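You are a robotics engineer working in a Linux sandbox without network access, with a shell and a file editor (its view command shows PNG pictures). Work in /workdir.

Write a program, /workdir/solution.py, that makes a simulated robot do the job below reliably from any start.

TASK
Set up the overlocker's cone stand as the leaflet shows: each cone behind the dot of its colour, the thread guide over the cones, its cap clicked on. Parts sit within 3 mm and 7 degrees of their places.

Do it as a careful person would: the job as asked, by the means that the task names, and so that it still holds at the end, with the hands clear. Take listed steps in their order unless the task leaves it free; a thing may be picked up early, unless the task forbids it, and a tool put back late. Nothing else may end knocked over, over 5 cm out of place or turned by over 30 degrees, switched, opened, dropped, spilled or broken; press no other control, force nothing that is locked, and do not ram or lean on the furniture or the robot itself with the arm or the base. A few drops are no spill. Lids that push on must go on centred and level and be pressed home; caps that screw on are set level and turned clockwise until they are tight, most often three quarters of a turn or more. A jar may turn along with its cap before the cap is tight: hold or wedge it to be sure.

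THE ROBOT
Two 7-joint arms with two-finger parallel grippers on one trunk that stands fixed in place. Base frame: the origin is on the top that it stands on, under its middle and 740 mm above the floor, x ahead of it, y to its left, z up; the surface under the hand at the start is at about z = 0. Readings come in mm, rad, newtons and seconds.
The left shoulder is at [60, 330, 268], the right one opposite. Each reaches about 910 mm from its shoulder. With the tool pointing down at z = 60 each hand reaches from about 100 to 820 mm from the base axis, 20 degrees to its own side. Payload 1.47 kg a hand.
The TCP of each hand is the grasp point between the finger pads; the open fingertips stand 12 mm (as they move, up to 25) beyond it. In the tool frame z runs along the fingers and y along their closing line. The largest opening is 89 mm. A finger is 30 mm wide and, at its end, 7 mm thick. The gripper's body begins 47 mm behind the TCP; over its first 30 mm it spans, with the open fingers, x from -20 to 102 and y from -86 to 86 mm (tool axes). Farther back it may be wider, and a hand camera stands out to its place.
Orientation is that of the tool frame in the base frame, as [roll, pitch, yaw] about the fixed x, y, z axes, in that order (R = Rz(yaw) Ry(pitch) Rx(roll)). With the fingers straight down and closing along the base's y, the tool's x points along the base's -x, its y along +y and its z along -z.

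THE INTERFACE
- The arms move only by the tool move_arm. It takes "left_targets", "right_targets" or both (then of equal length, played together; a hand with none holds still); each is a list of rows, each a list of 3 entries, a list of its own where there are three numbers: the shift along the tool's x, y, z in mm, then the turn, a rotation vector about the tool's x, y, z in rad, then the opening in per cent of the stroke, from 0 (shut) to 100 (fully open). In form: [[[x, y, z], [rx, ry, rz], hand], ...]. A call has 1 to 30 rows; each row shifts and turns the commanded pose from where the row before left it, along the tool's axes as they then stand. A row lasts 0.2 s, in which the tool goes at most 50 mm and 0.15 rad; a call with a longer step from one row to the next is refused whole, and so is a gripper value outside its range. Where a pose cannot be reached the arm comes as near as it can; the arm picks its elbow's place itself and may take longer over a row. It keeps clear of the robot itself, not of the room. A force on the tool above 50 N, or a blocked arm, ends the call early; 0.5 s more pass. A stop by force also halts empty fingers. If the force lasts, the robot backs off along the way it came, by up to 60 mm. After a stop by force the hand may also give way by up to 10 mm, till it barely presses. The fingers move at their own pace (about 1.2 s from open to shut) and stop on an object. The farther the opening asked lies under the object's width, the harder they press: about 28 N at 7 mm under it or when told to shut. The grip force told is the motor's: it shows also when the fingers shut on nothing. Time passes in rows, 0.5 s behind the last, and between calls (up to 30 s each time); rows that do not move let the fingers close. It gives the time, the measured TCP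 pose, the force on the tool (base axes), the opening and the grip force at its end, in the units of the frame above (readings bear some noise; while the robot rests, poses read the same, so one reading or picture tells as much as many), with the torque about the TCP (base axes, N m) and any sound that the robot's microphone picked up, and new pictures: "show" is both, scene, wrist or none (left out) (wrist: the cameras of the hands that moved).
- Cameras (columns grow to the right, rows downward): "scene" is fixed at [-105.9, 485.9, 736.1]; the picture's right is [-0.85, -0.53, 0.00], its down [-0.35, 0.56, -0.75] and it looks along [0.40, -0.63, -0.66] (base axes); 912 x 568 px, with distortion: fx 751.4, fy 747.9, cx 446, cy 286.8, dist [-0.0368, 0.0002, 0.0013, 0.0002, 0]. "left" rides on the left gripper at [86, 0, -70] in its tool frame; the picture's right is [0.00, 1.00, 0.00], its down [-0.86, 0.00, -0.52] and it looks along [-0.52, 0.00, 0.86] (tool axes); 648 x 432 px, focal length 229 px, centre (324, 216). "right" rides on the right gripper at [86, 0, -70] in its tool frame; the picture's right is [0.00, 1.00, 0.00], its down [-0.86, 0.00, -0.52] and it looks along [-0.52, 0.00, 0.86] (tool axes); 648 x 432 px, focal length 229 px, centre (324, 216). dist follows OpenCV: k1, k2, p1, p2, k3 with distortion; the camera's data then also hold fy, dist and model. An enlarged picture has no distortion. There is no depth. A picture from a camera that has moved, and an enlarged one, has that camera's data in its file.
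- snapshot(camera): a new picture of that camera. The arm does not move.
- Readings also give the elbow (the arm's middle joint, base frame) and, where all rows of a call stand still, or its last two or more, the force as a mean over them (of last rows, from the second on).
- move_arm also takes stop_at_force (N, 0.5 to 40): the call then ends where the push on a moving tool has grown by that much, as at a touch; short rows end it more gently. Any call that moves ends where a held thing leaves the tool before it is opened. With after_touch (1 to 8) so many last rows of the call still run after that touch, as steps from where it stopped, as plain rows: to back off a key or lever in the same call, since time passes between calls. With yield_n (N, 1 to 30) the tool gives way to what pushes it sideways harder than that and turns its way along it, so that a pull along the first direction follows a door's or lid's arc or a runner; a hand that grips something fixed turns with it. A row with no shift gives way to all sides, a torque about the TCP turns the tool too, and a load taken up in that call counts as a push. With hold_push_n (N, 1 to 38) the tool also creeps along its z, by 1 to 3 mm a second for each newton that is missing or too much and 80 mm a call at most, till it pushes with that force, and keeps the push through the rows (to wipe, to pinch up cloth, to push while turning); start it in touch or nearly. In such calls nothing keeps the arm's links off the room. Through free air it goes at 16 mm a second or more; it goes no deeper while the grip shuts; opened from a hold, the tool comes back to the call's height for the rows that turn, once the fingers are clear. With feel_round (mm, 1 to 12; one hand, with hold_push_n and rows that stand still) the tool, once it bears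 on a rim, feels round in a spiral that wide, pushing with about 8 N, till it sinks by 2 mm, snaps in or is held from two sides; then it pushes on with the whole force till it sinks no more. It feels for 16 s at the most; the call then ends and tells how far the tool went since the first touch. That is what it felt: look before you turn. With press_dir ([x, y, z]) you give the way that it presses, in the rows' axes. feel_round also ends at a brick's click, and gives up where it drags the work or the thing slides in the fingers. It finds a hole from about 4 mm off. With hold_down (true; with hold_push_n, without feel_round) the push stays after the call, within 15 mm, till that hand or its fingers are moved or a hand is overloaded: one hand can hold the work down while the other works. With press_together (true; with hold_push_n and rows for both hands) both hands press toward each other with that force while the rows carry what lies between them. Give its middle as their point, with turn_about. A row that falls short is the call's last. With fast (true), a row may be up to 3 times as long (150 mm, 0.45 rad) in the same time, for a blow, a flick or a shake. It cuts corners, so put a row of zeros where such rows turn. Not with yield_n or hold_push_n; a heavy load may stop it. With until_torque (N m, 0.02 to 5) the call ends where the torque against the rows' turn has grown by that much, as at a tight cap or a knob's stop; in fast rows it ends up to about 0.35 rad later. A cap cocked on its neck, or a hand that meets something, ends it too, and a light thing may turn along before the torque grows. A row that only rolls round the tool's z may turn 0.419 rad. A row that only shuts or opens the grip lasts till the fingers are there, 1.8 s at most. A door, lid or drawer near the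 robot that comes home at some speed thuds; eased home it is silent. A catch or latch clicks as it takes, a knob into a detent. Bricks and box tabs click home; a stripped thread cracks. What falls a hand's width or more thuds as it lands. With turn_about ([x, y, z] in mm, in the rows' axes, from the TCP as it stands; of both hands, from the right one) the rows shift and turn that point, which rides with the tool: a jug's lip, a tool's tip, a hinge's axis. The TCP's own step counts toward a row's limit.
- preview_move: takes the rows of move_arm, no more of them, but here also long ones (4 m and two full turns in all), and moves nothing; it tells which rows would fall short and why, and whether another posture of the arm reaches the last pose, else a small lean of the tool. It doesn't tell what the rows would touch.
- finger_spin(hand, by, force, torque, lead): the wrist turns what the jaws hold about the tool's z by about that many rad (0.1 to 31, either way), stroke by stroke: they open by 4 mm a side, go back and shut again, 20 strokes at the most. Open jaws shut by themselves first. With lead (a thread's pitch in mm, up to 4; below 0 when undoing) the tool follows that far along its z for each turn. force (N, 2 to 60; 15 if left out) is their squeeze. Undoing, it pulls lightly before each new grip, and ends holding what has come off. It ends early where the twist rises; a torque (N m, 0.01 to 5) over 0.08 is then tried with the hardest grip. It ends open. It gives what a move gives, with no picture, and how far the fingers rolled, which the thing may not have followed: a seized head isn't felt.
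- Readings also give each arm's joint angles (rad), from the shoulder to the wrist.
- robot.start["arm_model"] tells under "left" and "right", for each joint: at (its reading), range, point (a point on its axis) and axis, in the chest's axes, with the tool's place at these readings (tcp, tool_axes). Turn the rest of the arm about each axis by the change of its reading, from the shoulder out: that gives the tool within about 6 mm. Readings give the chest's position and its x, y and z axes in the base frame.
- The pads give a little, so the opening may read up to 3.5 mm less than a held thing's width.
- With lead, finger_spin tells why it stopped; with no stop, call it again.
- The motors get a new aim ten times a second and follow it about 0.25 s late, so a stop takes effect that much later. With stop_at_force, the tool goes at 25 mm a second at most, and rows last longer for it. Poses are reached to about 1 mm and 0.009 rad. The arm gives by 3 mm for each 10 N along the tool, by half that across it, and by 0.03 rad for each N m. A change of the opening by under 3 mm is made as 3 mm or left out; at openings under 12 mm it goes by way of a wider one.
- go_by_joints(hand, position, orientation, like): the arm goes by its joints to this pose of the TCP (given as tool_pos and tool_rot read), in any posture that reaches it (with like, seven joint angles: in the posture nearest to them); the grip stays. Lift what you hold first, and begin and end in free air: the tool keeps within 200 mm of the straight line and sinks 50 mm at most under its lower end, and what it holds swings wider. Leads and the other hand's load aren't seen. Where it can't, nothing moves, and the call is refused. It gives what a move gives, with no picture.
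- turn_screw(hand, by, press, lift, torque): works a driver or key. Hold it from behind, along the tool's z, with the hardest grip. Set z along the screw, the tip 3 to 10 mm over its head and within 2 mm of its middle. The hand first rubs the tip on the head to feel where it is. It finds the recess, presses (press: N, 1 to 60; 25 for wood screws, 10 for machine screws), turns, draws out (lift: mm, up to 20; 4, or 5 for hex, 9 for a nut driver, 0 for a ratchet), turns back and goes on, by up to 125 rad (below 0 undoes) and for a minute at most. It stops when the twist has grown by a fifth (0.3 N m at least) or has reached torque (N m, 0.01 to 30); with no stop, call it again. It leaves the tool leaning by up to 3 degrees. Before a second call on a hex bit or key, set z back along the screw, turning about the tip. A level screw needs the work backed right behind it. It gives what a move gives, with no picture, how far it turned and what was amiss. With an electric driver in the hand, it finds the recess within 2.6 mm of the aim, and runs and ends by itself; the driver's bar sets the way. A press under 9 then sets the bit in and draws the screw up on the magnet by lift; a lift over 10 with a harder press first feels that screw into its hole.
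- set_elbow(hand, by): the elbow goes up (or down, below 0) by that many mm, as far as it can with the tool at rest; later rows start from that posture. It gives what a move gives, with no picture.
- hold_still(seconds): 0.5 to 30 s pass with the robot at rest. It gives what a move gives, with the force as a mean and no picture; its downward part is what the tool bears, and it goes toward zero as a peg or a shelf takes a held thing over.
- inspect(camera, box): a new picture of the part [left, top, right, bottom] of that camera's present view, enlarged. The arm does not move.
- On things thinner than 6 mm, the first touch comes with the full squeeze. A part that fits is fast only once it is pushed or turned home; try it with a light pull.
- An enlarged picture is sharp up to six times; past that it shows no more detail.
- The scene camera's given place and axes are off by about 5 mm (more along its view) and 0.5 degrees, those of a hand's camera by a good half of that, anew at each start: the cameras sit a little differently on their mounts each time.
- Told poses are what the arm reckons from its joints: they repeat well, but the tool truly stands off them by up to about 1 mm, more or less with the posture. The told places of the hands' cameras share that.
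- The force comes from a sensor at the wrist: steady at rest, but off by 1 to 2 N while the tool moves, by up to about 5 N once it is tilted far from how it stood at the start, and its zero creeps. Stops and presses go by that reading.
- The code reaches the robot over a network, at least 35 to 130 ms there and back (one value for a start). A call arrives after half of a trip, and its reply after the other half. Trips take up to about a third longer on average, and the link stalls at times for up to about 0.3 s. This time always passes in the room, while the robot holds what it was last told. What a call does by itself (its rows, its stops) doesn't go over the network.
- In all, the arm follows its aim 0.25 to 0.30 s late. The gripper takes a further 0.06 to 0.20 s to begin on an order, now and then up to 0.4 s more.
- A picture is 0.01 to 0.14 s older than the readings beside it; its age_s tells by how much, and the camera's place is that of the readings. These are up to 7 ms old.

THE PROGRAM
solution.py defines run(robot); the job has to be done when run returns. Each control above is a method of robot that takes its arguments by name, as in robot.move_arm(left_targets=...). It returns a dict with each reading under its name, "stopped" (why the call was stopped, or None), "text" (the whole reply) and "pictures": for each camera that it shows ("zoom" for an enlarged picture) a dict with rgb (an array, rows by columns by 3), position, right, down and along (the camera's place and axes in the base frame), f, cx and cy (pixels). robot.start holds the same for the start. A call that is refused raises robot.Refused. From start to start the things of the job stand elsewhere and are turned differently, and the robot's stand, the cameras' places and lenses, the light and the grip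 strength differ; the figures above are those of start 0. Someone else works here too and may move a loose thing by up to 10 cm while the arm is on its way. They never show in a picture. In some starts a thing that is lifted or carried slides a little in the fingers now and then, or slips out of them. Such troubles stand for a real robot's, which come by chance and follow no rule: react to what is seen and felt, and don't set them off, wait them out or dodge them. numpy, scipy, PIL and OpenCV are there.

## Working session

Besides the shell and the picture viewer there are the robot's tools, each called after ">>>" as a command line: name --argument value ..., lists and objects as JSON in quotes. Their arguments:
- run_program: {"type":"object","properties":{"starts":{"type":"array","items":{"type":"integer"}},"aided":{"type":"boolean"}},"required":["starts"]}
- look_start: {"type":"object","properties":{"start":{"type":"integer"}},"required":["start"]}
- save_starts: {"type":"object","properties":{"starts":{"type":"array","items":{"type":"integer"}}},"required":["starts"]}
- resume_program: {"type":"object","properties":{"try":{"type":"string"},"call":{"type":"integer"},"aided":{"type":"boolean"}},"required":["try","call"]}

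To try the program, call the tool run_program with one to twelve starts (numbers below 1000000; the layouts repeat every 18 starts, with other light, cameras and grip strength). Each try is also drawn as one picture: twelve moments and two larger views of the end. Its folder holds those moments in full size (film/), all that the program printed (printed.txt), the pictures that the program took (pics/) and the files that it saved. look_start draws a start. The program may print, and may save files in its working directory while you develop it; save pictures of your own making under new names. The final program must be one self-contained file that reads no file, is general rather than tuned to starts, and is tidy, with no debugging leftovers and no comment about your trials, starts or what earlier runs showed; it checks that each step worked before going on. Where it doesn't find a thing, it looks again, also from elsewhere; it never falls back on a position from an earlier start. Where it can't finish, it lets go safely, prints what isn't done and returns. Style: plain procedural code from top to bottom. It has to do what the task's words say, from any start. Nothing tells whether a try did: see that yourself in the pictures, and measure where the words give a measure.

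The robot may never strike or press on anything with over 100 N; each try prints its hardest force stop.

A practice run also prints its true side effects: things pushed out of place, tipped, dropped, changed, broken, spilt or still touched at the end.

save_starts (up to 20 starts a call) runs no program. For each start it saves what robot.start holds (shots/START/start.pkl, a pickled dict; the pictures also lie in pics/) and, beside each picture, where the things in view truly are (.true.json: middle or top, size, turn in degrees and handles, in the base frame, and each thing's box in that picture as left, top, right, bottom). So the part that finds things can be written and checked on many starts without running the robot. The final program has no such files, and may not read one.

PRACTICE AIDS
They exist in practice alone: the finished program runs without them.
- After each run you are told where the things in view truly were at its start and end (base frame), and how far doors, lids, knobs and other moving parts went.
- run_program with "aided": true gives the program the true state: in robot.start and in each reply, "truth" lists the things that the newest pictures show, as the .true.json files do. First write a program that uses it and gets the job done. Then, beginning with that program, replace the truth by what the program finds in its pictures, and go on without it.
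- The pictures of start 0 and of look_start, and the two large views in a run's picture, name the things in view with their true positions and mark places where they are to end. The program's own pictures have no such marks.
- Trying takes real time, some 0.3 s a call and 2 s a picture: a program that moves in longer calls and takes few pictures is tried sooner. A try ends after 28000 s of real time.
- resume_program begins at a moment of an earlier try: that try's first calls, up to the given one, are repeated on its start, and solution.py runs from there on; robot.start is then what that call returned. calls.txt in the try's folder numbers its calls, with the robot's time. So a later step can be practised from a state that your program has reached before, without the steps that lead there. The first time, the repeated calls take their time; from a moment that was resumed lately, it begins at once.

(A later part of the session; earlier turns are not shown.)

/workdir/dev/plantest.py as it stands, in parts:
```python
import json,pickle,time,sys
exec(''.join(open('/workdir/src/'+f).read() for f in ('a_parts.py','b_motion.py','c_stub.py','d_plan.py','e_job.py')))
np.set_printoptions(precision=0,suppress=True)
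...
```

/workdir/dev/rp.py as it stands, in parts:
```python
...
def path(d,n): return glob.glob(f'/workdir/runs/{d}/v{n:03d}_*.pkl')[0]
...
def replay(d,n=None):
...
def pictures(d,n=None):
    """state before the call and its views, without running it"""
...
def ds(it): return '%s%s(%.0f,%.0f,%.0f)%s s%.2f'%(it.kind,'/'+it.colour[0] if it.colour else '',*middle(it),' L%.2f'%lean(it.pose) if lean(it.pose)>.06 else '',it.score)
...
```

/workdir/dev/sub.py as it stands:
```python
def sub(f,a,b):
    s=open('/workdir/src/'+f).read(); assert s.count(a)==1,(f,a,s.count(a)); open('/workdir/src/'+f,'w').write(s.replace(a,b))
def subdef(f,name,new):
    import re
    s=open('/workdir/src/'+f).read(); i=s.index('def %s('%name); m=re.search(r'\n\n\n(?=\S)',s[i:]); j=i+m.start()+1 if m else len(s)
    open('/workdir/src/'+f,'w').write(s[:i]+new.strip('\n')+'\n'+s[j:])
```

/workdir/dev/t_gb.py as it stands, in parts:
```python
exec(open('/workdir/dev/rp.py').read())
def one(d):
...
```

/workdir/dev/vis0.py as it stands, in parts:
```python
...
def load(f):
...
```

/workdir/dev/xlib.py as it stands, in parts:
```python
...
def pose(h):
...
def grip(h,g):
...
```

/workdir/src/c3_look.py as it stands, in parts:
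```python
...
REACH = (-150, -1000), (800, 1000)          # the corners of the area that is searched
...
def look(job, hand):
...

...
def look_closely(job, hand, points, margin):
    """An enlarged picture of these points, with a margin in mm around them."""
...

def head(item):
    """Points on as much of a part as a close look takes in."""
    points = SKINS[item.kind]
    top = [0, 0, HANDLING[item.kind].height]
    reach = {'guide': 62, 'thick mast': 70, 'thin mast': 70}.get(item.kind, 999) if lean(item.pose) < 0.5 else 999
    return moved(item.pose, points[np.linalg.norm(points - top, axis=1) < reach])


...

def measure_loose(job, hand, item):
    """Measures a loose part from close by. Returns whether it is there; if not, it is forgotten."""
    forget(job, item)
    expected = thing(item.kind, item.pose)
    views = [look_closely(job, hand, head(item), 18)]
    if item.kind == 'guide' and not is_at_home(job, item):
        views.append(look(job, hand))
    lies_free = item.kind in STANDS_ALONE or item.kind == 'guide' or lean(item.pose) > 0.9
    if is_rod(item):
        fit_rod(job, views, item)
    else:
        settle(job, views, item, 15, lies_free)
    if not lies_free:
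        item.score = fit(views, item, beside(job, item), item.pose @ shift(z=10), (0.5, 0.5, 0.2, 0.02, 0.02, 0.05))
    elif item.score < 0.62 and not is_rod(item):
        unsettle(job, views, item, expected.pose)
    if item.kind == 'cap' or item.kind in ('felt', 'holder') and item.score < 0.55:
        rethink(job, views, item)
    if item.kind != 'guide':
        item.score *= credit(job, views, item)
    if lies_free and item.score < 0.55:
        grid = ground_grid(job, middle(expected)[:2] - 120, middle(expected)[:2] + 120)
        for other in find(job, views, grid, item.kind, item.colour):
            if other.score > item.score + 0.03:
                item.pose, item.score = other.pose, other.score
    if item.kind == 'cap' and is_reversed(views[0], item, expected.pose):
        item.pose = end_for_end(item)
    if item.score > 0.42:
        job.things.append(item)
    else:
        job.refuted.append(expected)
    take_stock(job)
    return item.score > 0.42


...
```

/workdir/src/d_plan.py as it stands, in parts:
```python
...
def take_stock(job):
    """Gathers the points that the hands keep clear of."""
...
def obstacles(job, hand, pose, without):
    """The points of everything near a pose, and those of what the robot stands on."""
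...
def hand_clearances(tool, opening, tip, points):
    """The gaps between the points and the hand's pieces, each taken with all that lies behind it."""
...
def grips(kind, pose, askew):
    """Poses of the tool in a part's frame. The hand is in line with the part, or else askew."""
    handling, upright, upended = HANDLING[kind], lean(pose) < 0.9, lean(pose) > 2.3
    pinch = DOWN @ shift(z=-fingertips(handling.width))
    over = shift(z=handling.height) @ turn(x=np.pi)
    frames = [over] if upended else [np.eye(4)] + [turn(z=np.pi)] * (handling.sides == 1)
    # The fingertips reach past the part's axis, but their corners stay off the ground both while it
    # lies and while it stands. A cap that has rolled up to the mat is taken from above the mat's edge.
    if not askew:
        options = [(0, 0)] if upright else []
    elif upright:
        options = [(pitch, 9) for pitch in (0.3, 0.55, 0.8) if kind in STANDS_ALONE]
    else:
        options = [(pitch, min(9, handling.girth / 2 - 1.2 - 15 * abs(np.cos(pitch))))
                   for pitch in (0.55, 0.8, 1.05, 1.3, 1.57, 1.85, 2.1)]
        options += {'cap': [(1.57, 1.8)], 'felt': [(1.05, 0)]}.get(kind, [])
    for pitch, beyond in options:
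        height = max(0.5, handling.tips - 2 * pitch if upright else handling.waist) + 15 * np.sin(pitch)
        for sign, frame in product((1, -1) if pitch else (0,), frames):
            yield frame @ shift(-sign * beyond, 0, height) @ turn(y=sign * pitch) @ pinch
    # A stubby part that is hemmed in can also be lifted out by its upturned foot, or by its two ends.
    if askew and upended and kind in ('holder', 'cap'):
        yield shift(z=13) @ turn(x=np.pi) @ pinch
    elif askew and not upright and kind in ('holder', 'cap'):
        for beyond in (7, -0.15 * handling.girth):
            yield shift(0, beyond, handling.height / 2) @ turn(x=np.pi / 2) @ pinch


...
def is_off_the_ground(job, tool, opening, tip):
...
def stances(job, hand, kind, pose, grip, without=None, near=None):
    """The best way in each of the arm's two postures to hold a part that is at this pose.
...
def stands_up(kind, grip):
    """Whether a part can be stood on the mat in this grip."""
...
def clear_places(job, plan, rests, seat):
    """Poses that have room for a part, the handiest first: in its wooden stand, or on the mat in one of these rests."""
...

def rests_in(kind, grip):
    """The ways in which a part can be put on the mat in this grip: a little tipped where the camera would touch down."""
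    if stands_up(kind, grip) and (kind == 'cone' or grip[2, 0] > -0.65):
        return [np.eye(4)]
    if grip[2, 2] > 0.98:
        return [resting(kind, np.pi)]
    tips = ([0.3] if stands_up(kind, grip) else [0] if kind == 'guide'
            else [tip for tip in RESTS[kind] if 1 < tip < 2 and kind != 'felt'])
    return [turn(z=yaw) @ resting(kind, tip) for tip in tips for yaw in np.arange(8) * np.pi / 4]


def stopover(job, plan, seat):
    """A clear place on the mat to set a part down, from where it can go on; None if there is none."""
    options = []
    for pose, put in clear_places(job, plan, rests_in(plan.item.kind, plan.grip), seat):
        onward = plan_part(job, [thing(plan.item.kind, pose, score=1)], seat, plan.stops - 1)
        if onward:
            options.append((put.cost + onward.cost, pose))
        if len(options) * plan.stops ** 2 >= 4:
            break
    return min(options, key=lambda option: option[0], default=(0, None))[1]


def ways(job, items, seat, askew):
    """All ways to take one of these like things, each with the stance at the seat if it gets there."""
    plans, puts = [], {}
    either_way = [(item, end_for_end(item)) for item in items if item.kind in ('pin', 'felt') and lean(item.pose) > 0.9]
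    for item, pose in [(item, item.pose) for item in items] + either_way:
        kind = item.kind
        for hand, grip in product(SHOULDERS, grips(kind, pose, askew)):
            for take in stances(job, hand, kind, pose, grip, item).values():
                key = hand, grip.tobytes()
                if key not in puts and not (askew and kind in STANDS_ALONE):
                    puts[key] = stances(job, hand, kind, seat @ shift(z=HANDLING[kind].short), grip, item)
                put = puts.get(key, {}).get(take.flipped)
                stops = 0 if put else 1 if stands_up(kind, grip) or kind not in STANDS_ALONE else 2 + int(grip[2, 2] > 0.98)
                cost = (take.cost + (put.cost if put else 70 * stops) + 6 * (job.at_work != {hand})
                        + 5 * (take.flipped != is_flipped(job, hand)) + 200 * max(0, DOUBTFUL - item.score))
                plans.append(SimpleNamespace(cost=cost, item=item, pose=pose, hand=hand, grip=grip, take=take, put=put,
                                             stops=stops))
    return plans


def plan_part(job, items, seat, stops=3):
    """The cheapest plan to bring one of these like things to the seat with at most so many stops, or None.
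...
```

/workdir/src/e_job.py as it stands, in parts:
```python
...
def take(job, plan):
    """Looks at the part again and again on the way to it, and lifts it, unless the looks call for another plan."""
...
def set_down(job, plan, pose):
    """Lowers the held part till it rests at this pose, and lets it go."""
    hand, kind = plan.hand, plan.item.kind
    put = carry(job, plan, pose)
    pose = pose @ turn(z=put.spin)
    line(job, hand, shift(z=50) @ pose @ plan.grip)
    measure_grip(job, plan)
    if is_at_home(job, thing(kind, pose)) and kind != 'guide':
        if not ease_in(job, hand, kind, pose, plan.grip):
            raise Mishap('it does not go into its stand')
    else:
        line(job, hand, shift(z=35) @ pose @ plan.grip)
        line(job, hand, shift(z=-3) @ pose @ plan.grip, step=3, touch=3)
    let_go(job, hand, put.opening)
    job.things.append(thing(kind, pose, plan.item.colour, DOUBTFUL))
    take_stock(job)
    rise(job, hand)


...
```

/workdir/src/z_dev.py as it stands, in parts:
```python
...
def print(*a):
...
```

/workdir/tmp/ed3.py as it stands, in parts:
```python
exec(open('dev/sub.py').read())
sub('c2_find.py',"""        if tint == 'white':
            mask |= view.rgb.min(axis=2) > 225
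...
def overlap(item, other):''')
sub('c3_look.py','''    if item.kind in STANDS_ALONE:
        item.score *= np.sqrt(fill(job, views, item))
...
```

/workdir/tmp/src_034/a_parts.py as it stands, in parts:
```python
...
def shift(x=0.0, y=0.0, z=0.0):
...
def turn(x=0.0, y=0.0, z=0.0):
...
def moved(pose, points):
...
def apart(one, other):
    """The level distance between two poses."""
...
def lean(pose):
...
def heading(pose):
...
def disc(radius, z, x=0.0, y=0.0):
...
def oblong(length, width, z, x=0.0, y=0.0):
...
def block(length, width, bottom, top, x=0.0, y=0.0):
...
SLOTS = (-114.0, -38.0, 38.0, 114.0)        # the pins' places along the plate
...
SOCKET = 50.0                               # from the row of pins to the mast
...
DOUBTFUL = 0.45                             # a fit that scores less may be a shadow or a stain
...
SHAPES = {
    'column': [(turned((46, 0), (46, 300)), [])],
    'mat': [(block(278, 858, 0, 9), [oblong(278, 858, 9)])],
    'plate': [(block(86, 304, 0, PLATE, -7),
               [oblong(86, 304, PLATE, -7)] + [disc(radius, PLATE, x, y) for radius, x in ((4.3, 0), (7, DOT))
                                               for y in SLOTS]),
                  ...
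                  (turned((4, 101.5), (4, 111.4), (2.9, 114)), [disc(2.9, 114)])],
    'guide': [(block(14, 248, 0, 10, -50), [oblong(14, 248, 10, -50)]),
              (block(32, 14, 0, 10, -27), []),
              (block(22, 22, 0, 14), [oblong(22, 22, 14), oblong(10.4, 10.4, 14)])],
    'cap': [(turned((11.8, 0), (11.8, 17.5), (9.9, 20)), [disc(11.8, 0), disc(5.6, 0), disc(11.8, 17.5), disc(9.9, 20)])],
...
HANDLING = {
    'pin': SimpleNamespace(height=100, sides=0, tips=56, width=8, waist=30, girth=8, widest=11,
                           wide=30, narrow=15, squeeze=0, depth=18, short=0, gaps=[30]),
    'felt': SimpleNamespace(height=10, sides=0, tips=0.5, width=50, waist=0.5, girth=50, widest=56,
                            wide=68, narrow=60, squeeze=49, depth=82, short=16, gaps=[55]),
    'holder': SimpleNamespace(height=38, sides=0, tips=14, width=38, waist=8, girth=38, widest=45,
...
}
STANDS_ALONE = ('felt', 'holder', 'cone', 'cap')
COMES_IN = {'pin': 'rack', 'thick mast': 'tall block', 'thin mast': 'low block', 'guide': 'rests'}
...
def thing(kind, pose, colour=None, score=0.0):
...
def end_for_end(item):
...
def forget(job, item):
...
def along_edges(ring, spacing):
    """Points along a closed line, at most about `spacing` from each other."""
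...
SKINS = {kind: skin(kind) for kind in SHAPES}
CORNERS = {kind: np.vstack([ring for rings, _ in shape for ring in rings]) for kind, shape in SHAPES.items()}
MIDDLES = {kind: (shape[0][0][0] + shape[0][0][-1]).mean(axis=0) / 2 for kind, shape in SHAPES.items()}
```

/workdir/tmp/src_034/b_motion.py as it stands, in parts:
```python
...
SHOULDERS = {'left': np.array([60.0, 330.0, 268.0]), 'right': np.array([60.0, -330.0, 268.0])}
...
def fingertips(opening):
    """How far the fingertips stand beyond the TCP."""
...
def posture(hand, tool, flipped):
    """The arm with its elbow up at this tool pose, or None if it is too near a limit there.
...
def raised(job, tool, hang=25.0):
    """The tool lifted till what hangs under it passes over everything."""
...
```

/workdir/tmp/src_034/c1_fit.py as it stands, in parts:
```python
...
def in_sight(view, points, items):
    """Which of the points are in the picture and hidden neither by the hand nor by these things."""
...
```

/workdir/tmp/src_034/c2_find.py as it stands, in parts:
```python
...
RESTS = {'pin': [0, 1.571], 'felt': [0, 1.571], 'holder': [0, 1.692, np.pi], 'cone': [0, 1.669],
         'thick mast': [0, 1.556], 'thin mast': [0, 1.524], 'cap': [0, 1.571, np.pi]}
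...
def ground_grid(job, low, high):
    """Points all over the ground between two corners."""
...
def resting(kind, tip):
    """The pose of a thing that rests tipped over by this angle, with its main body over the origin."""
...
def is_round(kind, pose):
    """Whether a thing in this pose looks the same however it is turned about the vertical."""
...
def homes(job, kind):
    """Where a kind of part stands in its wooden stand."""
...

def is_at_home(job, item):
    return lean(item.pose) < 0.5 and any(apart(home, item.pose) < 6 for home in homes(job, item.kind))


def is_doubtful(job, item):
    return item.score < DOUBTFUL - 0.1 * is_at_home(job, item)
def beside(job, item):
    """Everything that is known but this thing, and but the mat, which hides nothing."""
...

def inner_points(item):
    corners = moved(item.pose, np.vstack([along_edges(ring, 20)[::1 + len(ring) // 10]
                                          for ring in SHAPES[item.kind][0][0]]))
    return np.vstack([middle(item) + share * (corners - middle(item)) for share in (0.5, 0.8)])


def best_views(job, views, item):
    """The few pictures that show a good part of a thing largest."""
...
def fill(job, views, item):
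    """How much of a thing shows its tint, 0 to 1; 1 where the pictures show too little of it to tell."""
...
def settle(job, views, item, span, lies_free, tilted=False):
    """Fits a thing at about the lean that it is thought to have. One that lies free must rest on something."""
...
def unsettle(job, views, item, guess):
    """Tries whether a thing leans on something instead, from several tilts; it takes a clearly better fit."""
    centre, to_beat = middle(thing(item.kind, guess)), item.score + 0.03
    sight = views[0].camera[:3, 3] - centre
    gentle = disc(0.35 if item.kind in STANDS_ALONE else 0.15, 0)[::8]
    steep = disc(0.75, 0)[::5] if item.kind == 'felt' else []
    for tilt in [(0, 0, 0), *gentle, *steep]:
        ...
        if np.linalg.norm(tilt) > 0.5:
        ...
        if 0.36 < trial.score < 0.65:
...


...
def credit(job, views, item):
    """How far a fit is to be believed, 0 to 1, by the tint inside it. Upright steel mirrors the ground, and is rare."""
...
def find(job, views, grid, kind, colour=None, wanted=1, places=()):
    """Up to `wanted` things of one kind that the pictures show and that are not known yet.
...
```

View /workdir/tmp/m.png

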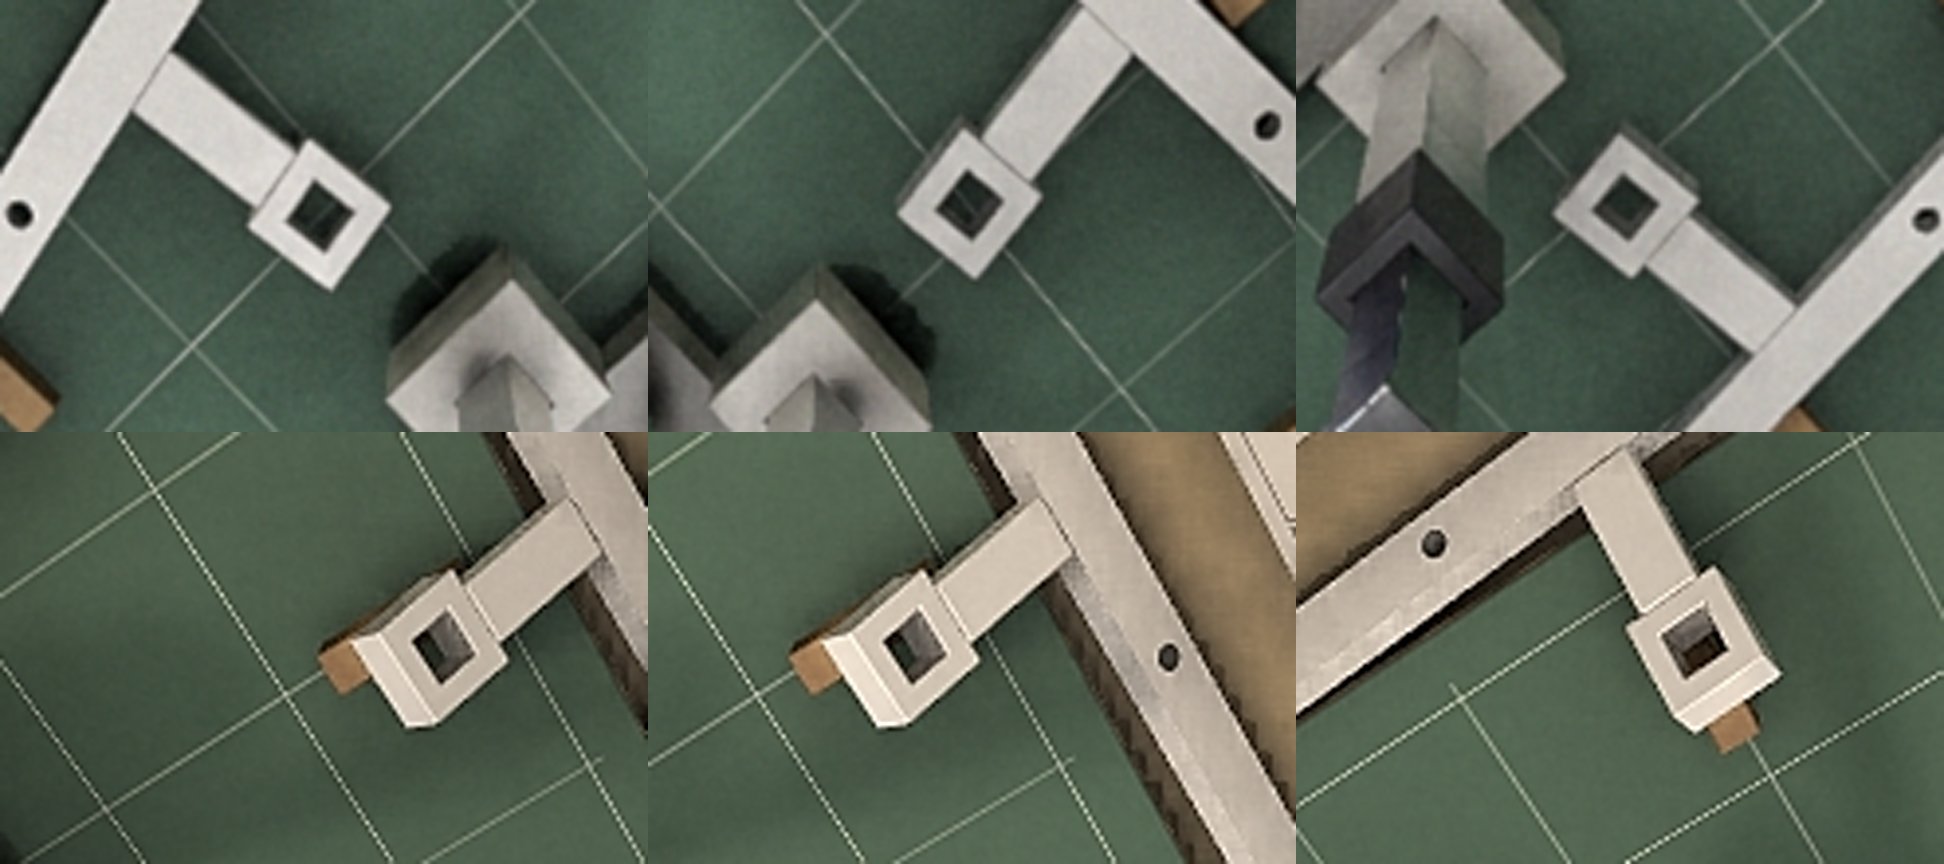

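```bash
cd /workdir; export OMP_NUM_THREADS=1 OPENBLAS_NUM_THREADS=1; cp -r src tmp/src_036; cat > tmp/e.py <<'E'
exec(open('dev/sub.py').read())
sub('a_parts.py',"""    'guide': [(block(14, 248, 0, 10, -50), [oblong(14, 248, 10, -50)]),
              (block(32, 14, 0, 10, -27), []),
              (block(22, 22, 0, 14), [oblong(22, 22, 14), oblong(10.4, 10.4, 14)])],""",
"""    'guide': [(block(14, 248, 0, 10, -SOCKET), [oblong(14, 248, z, -SOCKET) for z in (0, 10)]),
              (block(32, 14, 0, 10, -27), []),
              (block(22, 22, 0, 14), [oblong(size, size, z) for size in (22, 10.4) for z in (0, 14)])],""")
subdef('c2_find.py','inner_points','''def inner_points(item):
    """Points inside a thing's main body; of the guide, inside its arm, which tells which way round it lies."""
    rings, _ = SHAPES[item.kind][item.kind == 'guide']
    corners = np.vstack([along_edges(ring, 20)[::1 + len(ring) // 10] for ring in rings])
    centre = (rings[0] + rings[-1]).mean(axis=0) / 2
    return moved(item.pose, np.vstack([centre + share * (corners - centre) for share in (0.5, 0.8)]))
''')
subdef('c2_find.py','is_at_home','''def is_at_home(job, item):
    facing = 0.99 if item.kind == 'guide' else -2
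    return lean(item.pose) < 0.5 and any(apart(home, item.pose) < 6 and home[:3, 0] @ item.pose[:3, 0] > facing
                                         for home in homes(job, item.kind))
''')
E
python tmp/e.py; cat > tmp/a.py <<'E'
exec(open('dev/rp.py').read())
for d,n in [('036_start178',107),('036_start173',115),('036_start173',118),('036_start178',110),('036_start178',113)]:
    job,a,V,out=replay(d,n); it=a[1]; print(d,n,ds(it),it.pose[:3,3],'fill',fill(job,V,it),[fill(job,[v],it) for v in V])
for d,n in [('036_start178',108),('036_start173',116),('036_start178',117),('036_start178',118)]:
    t=time.time()
    job,a,V,out=pictures(d,n)+(0,)
    job.things=[t for t in job.things if t.kind!='guide']; job.refuted=[]
    f=find(job,V,ground_grid(job,*REACH),'guide',None,1,homes(job,'guide')+[job.seat])
    print(d,n,[(ds(i),i.pose[:3,3],fill(job,V,i)) for i in f],time.time()-t)
E
python tmp/a.py; cat dev/t_gb.py | head -30
```

```text
036_start178 107 guide(387,-51,25) s0.81 [437.2 -51.2  20.3] fill 1.0 [np.float32(1.0)]
036_start173 115 guide(388,102,26) s0.80 [437.5 101.4  20.8] fill 1.0 [np.float32(1.0)]
exec(open('/workdir/dev/rp.py').read())
def one(d):
    t=time.process_time(); job,a,V,out=replay(d,1)
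    from collections import Counter
    c=Counter(i.kind for i in job.things); exp=dict(cone=4,holder=4,felt=4,pin=4,guide=1,cap=1); exp['thick mast']=exp['thin mast']=1
    return '%s %.0fs missing %s weak/odd: %s'%(d,time.process_time()-t,{k:v-c[k] for k,v in exp.items() if v!=c[k]},' '.join(ds(i) for i in job.things if i.score<.4 or lean(i.pose)>.5 or i.kind in TOPS and not is_at_home(job,i)))
if __name__=='__main__':
    from multiprocessing import Pool
    with Pool(3) as p:
        for r in p.map(one,sys.argv[1:],1): print(r)Traceback (most recent call last):
  File "/workdir/tmp/a.py", line 3, in <module>
    job,a,V,out=replay(d,n); it=a[1]; print(d,n,ds(it),it.pose[:3,3],'fill',fill(job,V,it),[fill(job,[v],it) for v in V])
                ~~~~~~^^^^^
  File "<string>", line 30, in replay
  File "c3_look", line 206, in measure_loose
  File "c3_look", line 13, in look
  File "<string>", line 15, in f
IndexError: pop from empty list
```

```bash
cd /workdir; export OMP_NUM_THREADS=1 OPENBLAS_NUM_THREADS=1; cat > tmp/e.py <<'E'
exec(open('dev/sub.py').read())
subdef('c3_look.py','head','''def head(item):
    """Points on as much of a part as a close look takes in."""
    points = SKINS[item.kind]
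    top = [0, 0, HANDLING[item.kind].height]
    reach = 62 if item.kind == 'guide' else 70 if 'mast' in item.kind and lean(item.pose) < 0.5 else 999
    return moved(item.pose, points[np.linalg.norm(points - top, axis=1) < reach])
''')
sub('c3_look.py','''def measure_loose(job, hand, item):''','''def is_wrong_side_up(job, hand, view, guide):
    """Whether a fallen guide is fitted with the wrong face up. The holes in its upper face have eyelets."""
    upright = lean(guide.pose) < np.pi / 2
    holes = np.array([[-SOCKET, y, 10.3 * upright] for y in SLOTS])
    rims = []
    for hole in holes[in_sight(view, moved(guide.pose, holes), beside(job, guide))]:
        close = look_closely(job, hand, moved(guide.pose, [hole]), 12)
        rims.append(0)
    return False


def measure_loose(job, hand, item):''')
sub('c3_look.py','''    if item.kind == 'guide' and not is_at_home(job, item):
        views.append(look(job, hand))
''','''    is_astray = item.kind == 'guide' and not is_at_home(job, item)
    if is_astray:
        views.append(look(job, hand))
''')
sub('c3_look.py','''    if item.kind != 'guide':
        item.score *= credit(job, views, item)
''','''    item.score *= credit(job, views, item)
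''')
sub('c3_look.py','''        item.pose = end_for_end(item)
    if item.score > 0.42:''','''        item.pose = end_for_end(item)
    if is_astray and is_wrong_side_up(job, hand, views[1], item):
        item.pose = end_for_end(item)
        settle(job, views, item, 4, True, True)
    if item.score > 0.42:''')
sub('d_plan.py',"""    frames = [over] if upended else [np.eye(4)] + [turn(z=np.pi)] * (handling.sides == 1)
""","""    frames = [(over if upended else np.eye(4)) @ turn(z=yaw) for yaw in [0] + [np.pi] * (handling.sides == 1)]
""")
sub('d_plan.py',"""        options = [(pitch, 9) for pitch in (0.3, 0.55, 0.8) if kind in STANDS_ALONE]
    else:""","""        options = [(pitch, 9) for pitch in (0.3, 0.55, 0.8) if kind in STANDS_ALONE]
    elif kind == 'guide':
        options = [(1.02, 9), (1.12, 9)]
    else:""")
sub('d_plan.py',"""    if askew and upended and kind in ('holder', 'cap'):
        yield shift(z=13) @ turn(x=np.pi) @ pinch
""","""    if askew and upended and kind in ('holder', 'guide', 'cap'):
        yield from (frame @ shift(z=max(2, handling.height - 13)) @ pinch for frame in frames)
""")
subdef('d_plan.py','rests_in','''def rests_in(kind, grip):
    """The ways in which a part can be let go on the mat in this grip.

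    It is a little tipped where the camera would touch down. A guide that was upside down is
    swung over till it falls on its right side.
    """
    if stands_up(kind, grip) and (kind == 'cone' or grip[2, 0] > -0.65):
        return [np.eye(4)]
    if grip[2, 2] > 0.98:
        rests = [resting(kind, np.pi)]
    elif kind == 'guide':
        rests = [shift(z=15) @ resting(kind, -1.0) if grip[2, 2] > 0 else resting(kind, 0)]
    elif stands_up(kind, grip):
        rests = [resting(kind, 0.3)]
    else:
        rests = [resting(kind, tip) for tip in RESTS[kind] if 1 < tip < 2 and kind != 'felt']
    return [turn(z=yaw) @ rest for rest in rests for yaw in np.arange(1 if is_round(kind, rest) and rest[2, 2] < 0 else 8) * np.pi / 4]


def fallen(kind, pose):
    """Where a part that is let go in this pose comes to rest."""
    if kind != 'guide' or lean(pose) > np.pi / 2:
        return pose
    edge = pose @ shift(-57)
    return shift(*edge[:2, 3], CORNERS['mat'][:, 2].max()) @ turn(z=heading(pose)) @ shift(57)
''')
sub('d_plan.py',"""[thing(plan.item.kind, pose, score=1)], seat, plan.stops - 1)""","""[thing(plan.item.kind, fallen(plan.item.kind, pose), score=1)], seat, plan.stops - 1)""")
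sub('d_plan.py',"""stops = 0 if put else 1 if stands_up(kind, grip) or kind not in STANDS_ALONE else 2 + int(grip[2, 2] > 0.98)""",
"""stops = 0 if put else 1 + (kind in STANDS_ALONE and not stands_up(kind, grip)) + int(grip[2, 2] > 0.98)""")
E
python tmp/e.py; grep -n "set_down\|put_back" src/*.py
```

```text
src/e_job.py:99:def set_down(job, plan, pose):
src/e_job.py:118:def put_back(job, plan):
src/e_job.py:126:    set_down(job, plan, pose)
src/e_job.py:245:            put_back(job, plan)
src/e_job.py:282:        set_down(job, job.held, job.held.stop)
src/e_job.py:320:                put_back(job, job.held)
```

```bash
cd /workdir; export OMP_NUM_THREADS=1 OPENBLAS_NUM_THREADS=1; cat > tmp/e.py <<'E'
exec(open('dev/sub.py').read())
subdef('d_plan.py','rests_in','''def rests_in(kind, grip):
    """The ways in which a part can be let go on the mat in this grip.

    It is a little tipped where the camera would touch down. A guide that was upside down is
    swung over till it falls on its right side.
    """
    if stands_up(kind, grip) and (kind == 'cone' or grip[2, 0] > -0.65):
        return [np.eye(4)]
    if grip[2, 2] > 0.98:
        rests = [resting(kind, np.pi)]
    elif kind == 'guide':
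        rests = [shift(z=15) @ resting(kind, -1) if grip[2, 2] > 0 else resting(kind, 0)]
    elif stands_up(kind, grip):
        rests = [resting(kind, 0.3)]
    else:
        rests = [resting(kind, tip) for tip in RESTS[kind] if 1 < tip < 2 and kind != 'felt']
    yaws = [0] if grip[2, 2] > 0.98 and not HANDLING[kind].sides else np.arange(8) * np.pi / 4
    return [turn(z=yaw) @ rest for rest in rests for yaw in yaws]
''')
subdef('d_plan.py','fallen','''def fallen(kind, pose):
    """Where a part that is let go in this pose comes to rest."""
    if kind == 'guide' and 0.9 < lean(pose) < 1.1:
        bar = moved(pose, MIDDLES[kind])
        return shift(*bar[:2], CORNERS['mat'][:, 2].max()) @ turn(z=heading(pose)) @ shift(SOCKET + 5)
    return pose
''')
sub('e_job.py',"job.things.append(thing(kind, pose, plan.item.colour, DOUBTFUL))","job.things.append(thing(kind, fallen(kind, pose), plan.item.colour, DOUBTFUL))")
E
python tmp/e.py; cat > tmp/a.py <<'E'
exec(open('dev/rp.py').read())
for d,n in [('036_start178',108),('036_start173',116),('036_start178',117),('036_start178',118)]:
    t=time.time()
    job,a,V=pictures(d,n)
    job.things=[t for t in job.things if t.kind!='guide']; job.refuted=[]
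    f=find(job,V,ground_grid(job,*REACH),'guide',None,1,homes(job,'guide')+[job.seat])
    print(d,n,[(ds(i),i.pose[:3,3],fill(job,V,i)) for i in f],time.time()-t)
    if n in (108,116):
        it=f[0]; it.pose=end_for_end(it); settle(job,V,it,4,True,True); print(' flipped',ds(it),it.pose[:3,3]); it.score=.6
        for k in range(3):
            job.things.append(it); take_stock(job); t=time.time(); job.barred=[]
            p=plan_part(job,[it],job.seat)
            if not p: print('  no plan',time.time()-t); break
            print('  plan',p.hand,'cost %.0f'%p.cost,p.take.flipped,'stops',p.stops,'toollean %.2f'%(np.pi-lean(p.take.tool)),None if p.put else (p.stop[:3,3],round(lean(p.stop),2),round(heading(p.stop),2)),'%.1fs'%(time.time()-t))
            if p.put: break
            forget(job,it); it=thing('guide',fallen('guide',p.stop),score=.6)
E
python tmp/a.py
```

```text
036_start178 108 [('guide(407,-37,27) L0.11 s0.51', array([357.2, -45. ,  23.7]), np.float32(0.96934557))] 24.094083786010742
 flipped guide(408,-37,21) L3.07 s0.63 [358.  -44.6  23.9]
  no plan 0.03848385810852051
036_start173 116 [('guide(486,99,9) L0.51 s0.69', array([439.7,  97.3,  28.6]), np.float32(0.9768609))] 19.982648134231567
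 flipped guide(486,99,9) L2.58 s0.70 [446.1  97.1  39.9]
  plan left cost 170 False stops 2 toollean 0.56 (array([ 383.2, -126.5,   22.8]), np.float64(3.14), np.float64(-0.0)) 0.4s
  plan left cost 102 False stops 1 toollean 1.12 (array([ 368.3, -126.5,   71.7]), np.float64(1.0), np.float64(3.14)) 0.3s
  plan left cost 4 False stops 0 toollean 0.00 None 0.0s
036_start178 117 [('guide(407,-38,23) L0.16 s0.57', array([359.1, -44.5,  11.1]), np.float32(0.92638284))] 23.254024028778076
036_start178 118 [('guide(410,-37,14) s0.44', array([360.1, -43.5,   9. ]), np.float32(0.77821624))] 16.88225030899048
```

```bash
cd /workdir; export OMP_NUM_THREADS=1 OPENBLAS_NUM_THREADS=1; cat > tmp/e.py <<'E'
exec(open('dev/sub.py').read())
sub('a_parts.py',"STANDS_ALONE = ('felt', 'holder', 'cone', 'cap')","STANDS_ALONE = ('felt', 'holder', 'cone', 'guide', 'cap')")
sub('c2_find.py',"disc(0.35 if item.kind in STANDS_ALONE else 0.15, 0)","disc(0.15 if item.kind in COMES_IN else 0.35, 0)")
sub('c3_look.py',"item.kind in STANDS_ALONE or item.kind == 'guide' or lean","item.kind in STANDS_ALONE or lean")
sub('d_plan.py',"options = [(1.02, 9), (1.12, 9)]","options = [(0, 0), (0.3, 9), (0.55, 9), (1.02, 9), (1.12, 9)]")
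sub('d_plan.py',"""    if askew and upended and kind in ('holder', 'guide', 'cap'):
        yield from (frame @ shift(z=max(2, handling.height - 13)) @ pinch for frame in frames)
""","""    if askew and upended and kind in ('holder', 'cap'):
        yield shift(z=13) @ turn(x=np.pi) @ pinch
""")
subdef('d_plan.py','rests_in','''def stays_upended(kind, grip):
    """Whether a part in this grip can only be put down again upside down."""
    return grip[2, 2] > (0.7 if kind == 'guide' else 0.98)


def rests_in(kind, grip):
    """The ways in which a part can be let go on the mat in this grip.

    It is a little tipped where the camera would touch down. A guide that was upside down is
    swung over till it falls on its right side.
    """
    if stands_up(kind, grip):
        rests = [resting(kind, 0 if kind == 'cone' or grip[2, 0] > -0.65 else 0.3)]
    elif stays_upended(kind, grip):
        rests = [resting(kind, np.pi)]
    elif kind == 'guide':
        rests = [shift(z=15) @ resting(kind, -1)]
    else:
        rests = [resting(kind, tip) for tip in RESTS[kind] if 1 < tip < 2 and kind != 'felt']
    return [turn(z=yaw) @ rest for rest in rests
            for yaw in np.arange(8 if kind == 'guide' or abs(rest[2, 2]) < 0.99 else 1) * np.pi / 4]
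''')
sub('d_plan.py',"""                stops = 0 if put else 1 + (kind in STANDS_ALONE and not stands_up(kind, grip)) + int(grip[2, 2] > 0.98)
""","""                stops = 0 if put else 1 + (kind not in COMES_IN and not stands_up(kind, grip)) + stays_upended(kind, grip)
""")
E
python tmp/e.py; sed -i "s/,('036_start178',117),('036_start178',118)//" tmp/a.py; python tmp/a.py
```

```text
036_start178 108 [('guide(407,-37,27) L0.11 s0.51', array([357.2, -45. ,  23.7]), np.float32(0.96934557))] 27.53587508201599
 flipped guide(408,-37,21) L3.07 s0.63 [358.  -44.6  23.9]
  no plan 5.139103174209595
036_start173 116 [('guide(486,99,9) L0.51 s0.69', array([439.7,  97.3,  28.6]), np.float32(0.9768609))] 22.363845348358154
 flipped guide(486,99,9) L2.58 s0.70 [446.1  97.1  39.9]
  plan left cost 144 False stops 2 toollean 0.02 (array([ 383.2, -126.5,   22.8]), np.float64(3.14), np.float64(-0.0)) 0.4s
  plan left cost 102 False stops 1 toollean 1.12 (array([ 368.3, -126.5,   71.7]), np.float64(1.0), np.float64(3.14)) 0.3s
  plan left cost 4 False stops 0 toollean 0.00 None 0.0s
```

```bash
cd /workdir; export OMP_NUM_THREADS=1 OPENBLAS_NUM_THREADS=1; cat > tmp/b.py <<'E'
exec(open('dev/rp.py').read())
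d,n='036_start178',108
job,a,V=pictures(d,n)
job.things=[t for t in job.things if t.kind!='guide']; job.refuted=[]
if not os.path.exists('tmp/g178.pkl'):
    f=find(job,V,ground_grid(job,*REACH),'guide',None,1,homes(job,'guide')+[job.seat])
    it=f[0]; it.pose=end_for_end(it); settle(job,V,it,4,True,True); pickle.dump(it,open('tmp/g178.pkl','wb'))
it=pickle.load(open('tmp/g178.pkl','rb')); job.things.append(it); take_stock(job); job.barred=[]
print([ds(i) for i in job.built+job.things], job.wall)
for p in sorted(ways(job,[it],job.seat,True),key=lambda p:p.cost):
    print(p.hand,'%.0f'%p.cost,p.take.flipped,p.stops,p.grip[2].round(2),'%.2f'%(np.pi-lean(p.take.tool)))
    L=list(clear_places(job,p,rests_in('guide',p.grip),job.seat)); print('   places',[(q[:2,3].round(),round(heading(q),1)) for q,_ in L])
E
python tmp/b.py
```

```text
['mat(332,-51,4) s0.44', 'plate(249,-50,19) s0.58', 'rack(232,243,19) s0.47', 'tall block(407,114,24) s0.58', 'low block(356,-205,21) s0.50', 'rests(437,-51,14) s0.00', 'pin(255,-164,62) s0.73', 'pin(256,-87,62) s0.75', 'pin(256,-11,62) s0.73', 'pin(257,65,62) s0.72', 'felt(257,65,35) s0.69', 'felt(255,-11,35) s0.74', 'felt(256,-88,35) s0.69', 'felt(256,-165,35) s0.74', 'holder(257,64,59) s0.66', 'holder(256,-11,59) s0.64', 'holder(256,-88,59) s0.68', 'holder(256,-163,59) s0.69', 'cone/r(257,-164,91) s0.79', 'cone/b(256,-89,91) s0.79', 'cone/g(257,-13,91) s0.81', 'cone/y(258,64,91) s0.78', 'thick mast(308,-51,84) s0.74', 'thin mast(307,-51,197) s0.71', 'cap(435,-457,19) s0.54', 'guide(408,-37,21) L3.07 s0.63'] 741.0
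right 151 False 2 [  0.5   0.    0.8 -17.1] 0.50
   places [(array([ 382., -280.]), np.float64(-0.0)), (array([331., 244.]), np.float64(-0.8)), (array([ 296., -347.]), np.float64(0.8)), (array([ 331., -362.]), np.float64(1.6)), (array([ 331., -262.]), np.float64(-1.6)), (array([ 296., -277.]), np.float64(-0.8)), (array([ 330., -348.]), np.float64(0.8)), (array([ 400., -348.]), np.float64(2.4)), (array([ 400., -277.]), np.float64(-2.4)), (array([ 330., -277.]), np.float64(-0.8)), (array([ 262., -347.]), np.float64(0.8)), (array([ 296., -380.]), np.float64(0.8)), (array([ 331., -395.]), np.float64(1.6)), (array([ 331., -295.]), np.float64(-1.6)), (array([ 296., -309.]), np.float64(-0.8)), (array([ 247., -345.]), np.float64(-0.0)), (array([ 262., -380.]), np.float64(0.8)), (array([ 262., -309.]), np.float64(-0.8)), (array([402., 310.]), np.float64(-2.4)), (array([ 331., -427.]), np.float64(1.6)), (array([ 331., -327.]), np.float64(-1.6)), (array([ 296., -342.]), np.float64(-0.8))]
right 152 False 2 [  0.3   0.    1.  -16.2] 0.26
   places [(array([282., 177.]), np.float64(-0.0)), (array([382., 177.]), np.float64(3.1)), (array([ 382., -280.]), np.float64(-0.0)), (array([283., 209.]), np.float64(-0.0)), (array([383., 209.]), np.float64(3.1)), (array([416., 209.]), np.float64(3.1)), (array([331., 244.]), np.float64(-0.8)), (array([ 296., -347.]), np.float64(0.8)), (array([ 331., -362.]), np.float64(1.6)), (array([ 367., -347.]), np.float64(2.4)), (array([ 367., -277.]), np.float64(-2.4)), (array([ 331., -262.]), np.float64(-1.6)), (array([ 296., -277.]), np.float64(-0.8)), (array([ 330., -348.]), np.float64(0.8)), (array([ 400., -348.]), np.float64(2.4)), (array([ 400., -277.]), np.float64(-2.4)), (array([ 330., -277.]), np.float64(-0.8)), (array([ 262., -347.]), np.float64(0.8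)), (array([ 296., -380.]), np.float64(0.8)), (array([ 331., -395.]), np.float64(1.6)), (array([ 366., -380.]), np.float64(2.4)), (array([ 366., -309.]), np.float64(-2.4)), (array([ 331., -295.]), np.float64(-1.6)), (array([ 296., -309.]), np.float64(-0.8)), (array([ 247., -345.]), np.float64(-0.0)), (array([ 262., -380.]), np.float64(0.8)), (array([ 262., -309.]), np.float64(-0.8)), (array([ 331., -427.]), np.float64(1.6)), (array([ 366., -413.]), np.float64(2.4)), (array([ 331., -327.]), np.float64(-1.6)), (array([ 296., -342.]), np.float64(-0.8)), (array([316., 177.]), np.float64(-0.0)), (array([416., 177.]), np.float64(3.1))]
left 157 False 2 [  0.3   0.    1.  -16.2] 0.26
   places [(array([282., 177.]), np.float64(-0.0)), (array([283., 209.]), np.float64(-0.0)), (array([316., 209.]), np.float64(-0.0)), (array([331., 244.]), np.float64(-0.8)), (array([331., 239.]), np.float64(0.8)), (array([402., 239.]), np.float64(2.4)), (array([402., 310.]), np.float64(-2.4)), (array([331., 310.]), np.float64(-0.8)), (array([316., 177.]), np.float64(-0.0))]
left 158 False 2 [  0.5   0.    0.8 -17.1] 0.50
   places [(array([382., 177.]), np.float64(3.1)), (array([283., 209.]), np.float64(-0.0)), (array([316., 209.]), np.float64(-0.0)), (array([402., 174.]), np.float64(2.4)), (array([416., 209.]), np.float64(3.1)), (array([331., 244.]), np.float64(-0.8)), (array([ 331., -362.]), np.float64(1.6)), (array([ 367., -347.]), np.float64(2.4)), (array([ 400., -348.]), np.float64(2.4)), (array([331., 239.]), np.float64(0.8)), (array([402., 239.]), np.float64(2.4)), (array([402., 310.]), np.float64(-2.4)), (array([331., 310.]), np.float64(-0.8)), (array([416., 177.]), np.float64(3.1))]
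```

```bash
cd /workdir; export OMP_NUM_THREADS=1 OPENBLAS_NUM_THREADS=1; cat > tmp/b.py <<'E'
exec(open('dev/rp.py').read())
d,n='036_start178',108
job,a,V=pictures(d,n)
job.things=[t for t in job.things if t.kind!='guide']; job.refuted=[]; take_stock(job); job.barred=[]
for xy in [(330,-320),(400,-320),(330,200),(330,280),(400,280)]:
  for yaw in np.arange(8)*np.pi/4:
    pose=shift(*xy,9)@turn(z=yaw)@resting('guide',np.pi); put=shift(*xy,9+15)@turn(z=yaw)@resting('guide',-1)
    T=[];P=[]
    for gi,g in enumerate(grips('guide',pose,True)):
        if g[2,2]>.7: continue
        for h in SHOULDERS:
            T+=['%s%d%s:%.0f'%(h[0],gi,'F'*f,s.cost) for f,s in stances(job,h,'guide',pose,g).items()]
            P+=['%s%d%s:%.0f'%(h[0],gi,'F'*f,s.cost) for f,s in stances(job,h,'guide',put,g).items()]
    print(xy,'%.1f'%yaw,'take',*T,'| put',*P)
print([(i,g[2].round(2)) for i,g in enumerate(grips('guide',pose,True)) if g[2,2]<.7])
E
python tmp/b.py
```

```text
(330, -320) 0.0 take | put
(330, -320) 0.8 take | put l13:37 l17:31
(330, -320) 1.6 take | put
(330, -320) 2.4 take | put
(330, -320) 3.1 take | put
(330, -320) 3.9 take | put
(330, -320) 4.7 take | put r14:22 r17:25
(330, -320) 5.5 take | put
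(400, -320) 0.0 take | put
(400, -320) 0.8 take | put
(400, -320) 1.6 take r10:28 l11:24 r11:27 r14:36 l15:30 r15:33 | put r13:34 r14:38 r17:27
(400, -320) 2.4 take | put
(400, -320) 3.1 take | put
(400, -320) 3.9 take | put
(400, -320) 4.7 take r10:35 r11:26 r15:31 | put r13:30 r17:25
(400, -320) 5.5 take | put r13:31 r14:24 r17:26
(330, 200) 0.0 take | put
(330, 200) 0.8 take | put l13:30 l14:22 l17:26
(330, 200) 1.6 take | put l13:31 l14:23 l17:26
(330, 200) 2.4 take | put
(330, 200) 3.1 take | put
(330, 200) 3.9 take l10:26 | put
(330, 200) 4.7 take | put
(330, 200) 5.5 take r11:25 | put r13:28 r17:23
(330, 280) 0.0 take | put l14:22
(330, 280) 0.8 take | put l14:22
(330, 280) 1.6 take | put l10:27 l14:22 l17:26
(330, 280) 2.4 take | put
(330, 280) 3.1 take | put
(330, 280) 3.9 take r11:34 | put r13:33 l17:27 l17F:25 r17:27
(330, 280) 4.7 take | put
(330, 280) 5.5 take r11:28 r15:31 | put r13:29 r17:25
(400, 280) 0.0 take | put l14:33
(400, 280) 0.8 take | put l10:26 l13:30 l14:22 l17:26
(400, 280) 1.6 take l11:26 | put l10:26 l13:30 l14:22 l17:25
(400, 280) 2.4 take | put
(400, 280) 3.1 take | put
(400, 280) 3.9 take l10:26 l14:31 | put
(400, 280) 4.7 take l10:26 l11:25 r11:22 l14:30 l15:31 r15:28 | put l13:30 r13:28 l17:25 r17:23
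(400, 280) 5.5 take | put
[(10, array([ -0.8,   0. ,   0.5, -13.8])), (11, array([ -0.8,  -0. ,   0.5, -13.8])), (12, array([  0.8,   0. ,   0.5, -13.8])), (13, array([  0.8,  -0. ,   0.5, -13.8])), (14, array([ -0.9,   0. ,   0.4, -12.4])), (15, array([ -0.9,  -0. ,   0.4, -12.4])), (16, array([  0.9,   0. ,   0.4, -12.4])), (17, array([  0.9,  -0. ,   0.4, -12.4]))]
```

```bash
cd /workdir; export OMP_NUM_THREADS=1 OPENBLAS_NUM_THREADS=1; cat > tmp/b.py <<'E'
exec(open('dev/rp.py').read())
d,n='036_start178',108
job,a,V=pictures(d,n)
job.things=[t for t in job.things if t.kind!='guide']; job.refuted=[]; take_stock(job); job.barred=[]
G=list(grips('guide',resting('guide',np.pi),True))
tip=fingertips(22)
for xy in [(330,-320),(400,-320),(330,280),(400,280)]:
  for yaw in np.arange(8)*np.pi/4:
    out=[]
    for pose in (shift(*xy,9)@turn(z=yaw)@resting('guide',np.pi), shift(*xy,9+15)@turn(z=yaw)@resting('guide',-1)):
      for gi in (10,14):
        tool=pose@G[gi]; s=''
        for h in SHOULDERS:
            a=posture(h,tool,False) or posture(h,tool,True); b=posture(h,raised(job,tool),False) or posture(h,raised(job,tool),True)
            s+=h[0] if a and b else h[0].upper() if a else '-'
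        pts=np.vstack(obstacles(job,'right' if xy[1]<0 else 'left',pose,None))
        out.append('%s g%d c%3.0f z%.2f'%(s,is_off_the_ground(job,tool,28,tip),hand_clearances(tool,28,tip,pts).min(),tool[2,2]))
    print(xy,'%.1f'%yaw,*out,sep=' | ')
E
python tmp/b.py
```

```text
(330, -320) | 0.0 | l- g1 c  0 z-0.52 | l- g1 c  0 z-0.44 | -r g0 c  0 z-0.43 | -r g1 c  0 z-0.52
(330, -320) | 0.8 | -- g1 c 64 z-0.52 | -- g1 c 64 z-0.44 | lr g0 c  0 z-0.43 | lr g1 c  0 z-0.52
(330, -320) | 1.6 | -- g1 c 42 z-0.52 | -- g1 c 40 z-0.44 | lr g0 c  0 z-0.43 | lr g0 c  0 z-0.52
(330, -320) | 2.4 | -- g1 c  3 z-0.52 | -- g1 c  0 z-0.44 | l- g0 c  0 z-0.43 | l- g0 c  0 z-0.52
(330, -320) | 3.1 | -- g1 c  0 z-0.52 | -- g1 c  0 z-0.44 | l- g0 c  0 z-0.43 | l- g1 c  0 z-0.52
(330, -320) | 3.9 | lr g1 c  0 z-0.52 | l- g1 c  0 z-0.44 | -- g0 c 64 z-0.43 | -- g1 c 64 z-0.52
(330, -320) | 4.7 | lr g0 c  0 z-0.52 | lr g0 c  0 z-0.44 | -r g0 c 42 z-0.43 | -r g1 c 43 z-0.52
(330, -320) | 5.5 | lr g0 c  0 z-0.52 | lr g0 c  0 z-0.44 | -r g0 c  0 z-0.43 | -r g1 c  0 z-0.52
(400, -320) | 0.0 | l- g1 c  0 z-0.52 | l- g1 c  0 z-0.44 | -R g1 c  0 z-0.43 | -r g1 c  0 z-0.52
(400, -320) | 0.8 | -- g1 c 60 z-0.52 | -- g1 c 59 z-0.44 | -r g0 c  0 z-0.43 | -r g1 c  0 z-0.52
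(400, -320) | 1.6 | -r g1 c  9 z-0.52 | -r g1 c  4 z-0.44 | lr g0 c  0 z-0.43 | lr g1 c  1 z-0.52
(400, -320) | 2.4 | -- g1 c 18 z-0.52 | -- g1 c 12 z-0.44 | lr g0 c  0 z-0.43 | lr g1 c  0 z-0.52
(400, -320) | 3.1 | -- g1 c  0 z-0.52 | -- g1 c  0 z-0.44 | l- g0 c  0 z-0.43 | l- g1 c  0 z-0.52
(400, -320) | 3.9 | -- g1 c  0 z-0.52 | -- g1 c  0 z-0.44 | -r g0 c 72 z-0.43 | -- g1 c 75 z-0.52
(400, -320) | 4.7 | lr g1 c  6 z-0.52 | lr g1 c  1 z-0.44 | -r g0 c  0 z-0.43 | -r g1 c  0 z-0.52
(400, -320) | 5.5 | l- g1 c  0 z-0.52 | l- g1 c  0 z-0.44 | -r g0 c 11 z-0.43 | -r g1 c 13 z-0.52
(330, 280) | 0.0 | -r g1 c  0 z-0.52 | -r g1 c  0 z-0.44 | l- g0 c 76 z-0.43 | l- g1 c 79 z-0.52
(330, 280) | 0.8 | lr g1 c  0 z-0.52 | lr g1 c  0 z-0.44 | l- g0 c 93 z-0.43 | l- g1 c 94 z-0.52
(330, 280) | 1.6 | lr g1 c  0 z-0.52 | lr g1 c  0 z-0.44 | l- g1 c 55 z-0.43 | l- g1 c 58 z-0.52
(330, 280) | 2.4 | -r g1 c  0 z-0.52 | -r g1 c  0 z-0.44 | -- g0 c  0 z-0.43 | -- g1 c  7 z-0.52
(330, 280) | 3.1 | -- g1 c 76 z-0.52 | -- g1 c 76 z-0.44 | -r g0 c  0 z-0.43 | -r g1 c  0 z-0.52
(330, 280) | 3.9 | -- g1 c 91 z-0.52 | -- g1 c 92 z-0.44 | lr g0 c  0 z-0.43 | lr g1 c  0 z-0.52
(330, 280) | 4.7 | -- g1 c 45 z-0.52 | -- g1 c 45 z-0.44 | lr g0 c  0 z-0.43 | lr g1 c  0 z-0.52
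(330, 280) | 5.5 | -- g1 c  1 z-0.52 | -- g1 c  0 z-0.44 | lr g0 c  0 z-0.43 | lr g1 c  0 z-0.52
(400, 280) | 0.0 | -r g1 c  0 z-0.52 | -r g1 c  0 z-0.44 | L- g1 c 76 z-0.43 | l- g1 c 76 z-0.52
(400, 280) | 0.8 | -r g1 c  0 z-0.52 | -r g1 c  0 z-0.44 | l- g1 c100 z-0.43 | l- g1 c100 z-0.52
(400, 280) | 1.6 | lr g1 c  0 z-0.52 | lr g1 c  0 z-0.44 | l- g1 c100 z-0.43 | l- g1 c100 z-0.52
(400, 280) | 2.4 | -R g1 c  0 z-0.52 | -R g1 c  0 z-0.44 | -- g0 c  9 z-0.43 | -- g1 c 13 z-0.52
(400, 280) | 3.1 | -- g1 c 76 z-0.52 | -- g1 c 76 z-0.44 | -r g0 c  0 z-0.43 | -r g1 c  0 z-0.52
(400, 280) | 3.9 | l- g1 c100 z-0.52 | l- g1 c100 z-0.44 | lr g0 c  0 z-0.43 | lr g1 c  0 z-0.52
(400, 280) | 4.7 | l- g1 c100 z-0.52 | l- g1 c100 z-0.44 | lr g0 c  0 z-0.43 | lr g1 c  0 z-0.52
(400, 280) | 5.5 | -- g1 c  9 z-0.52 | -- g1 c  8 z-0.44 | lR g0 c  0 z-0.43 | lR g1 c  0 z-0.52
```

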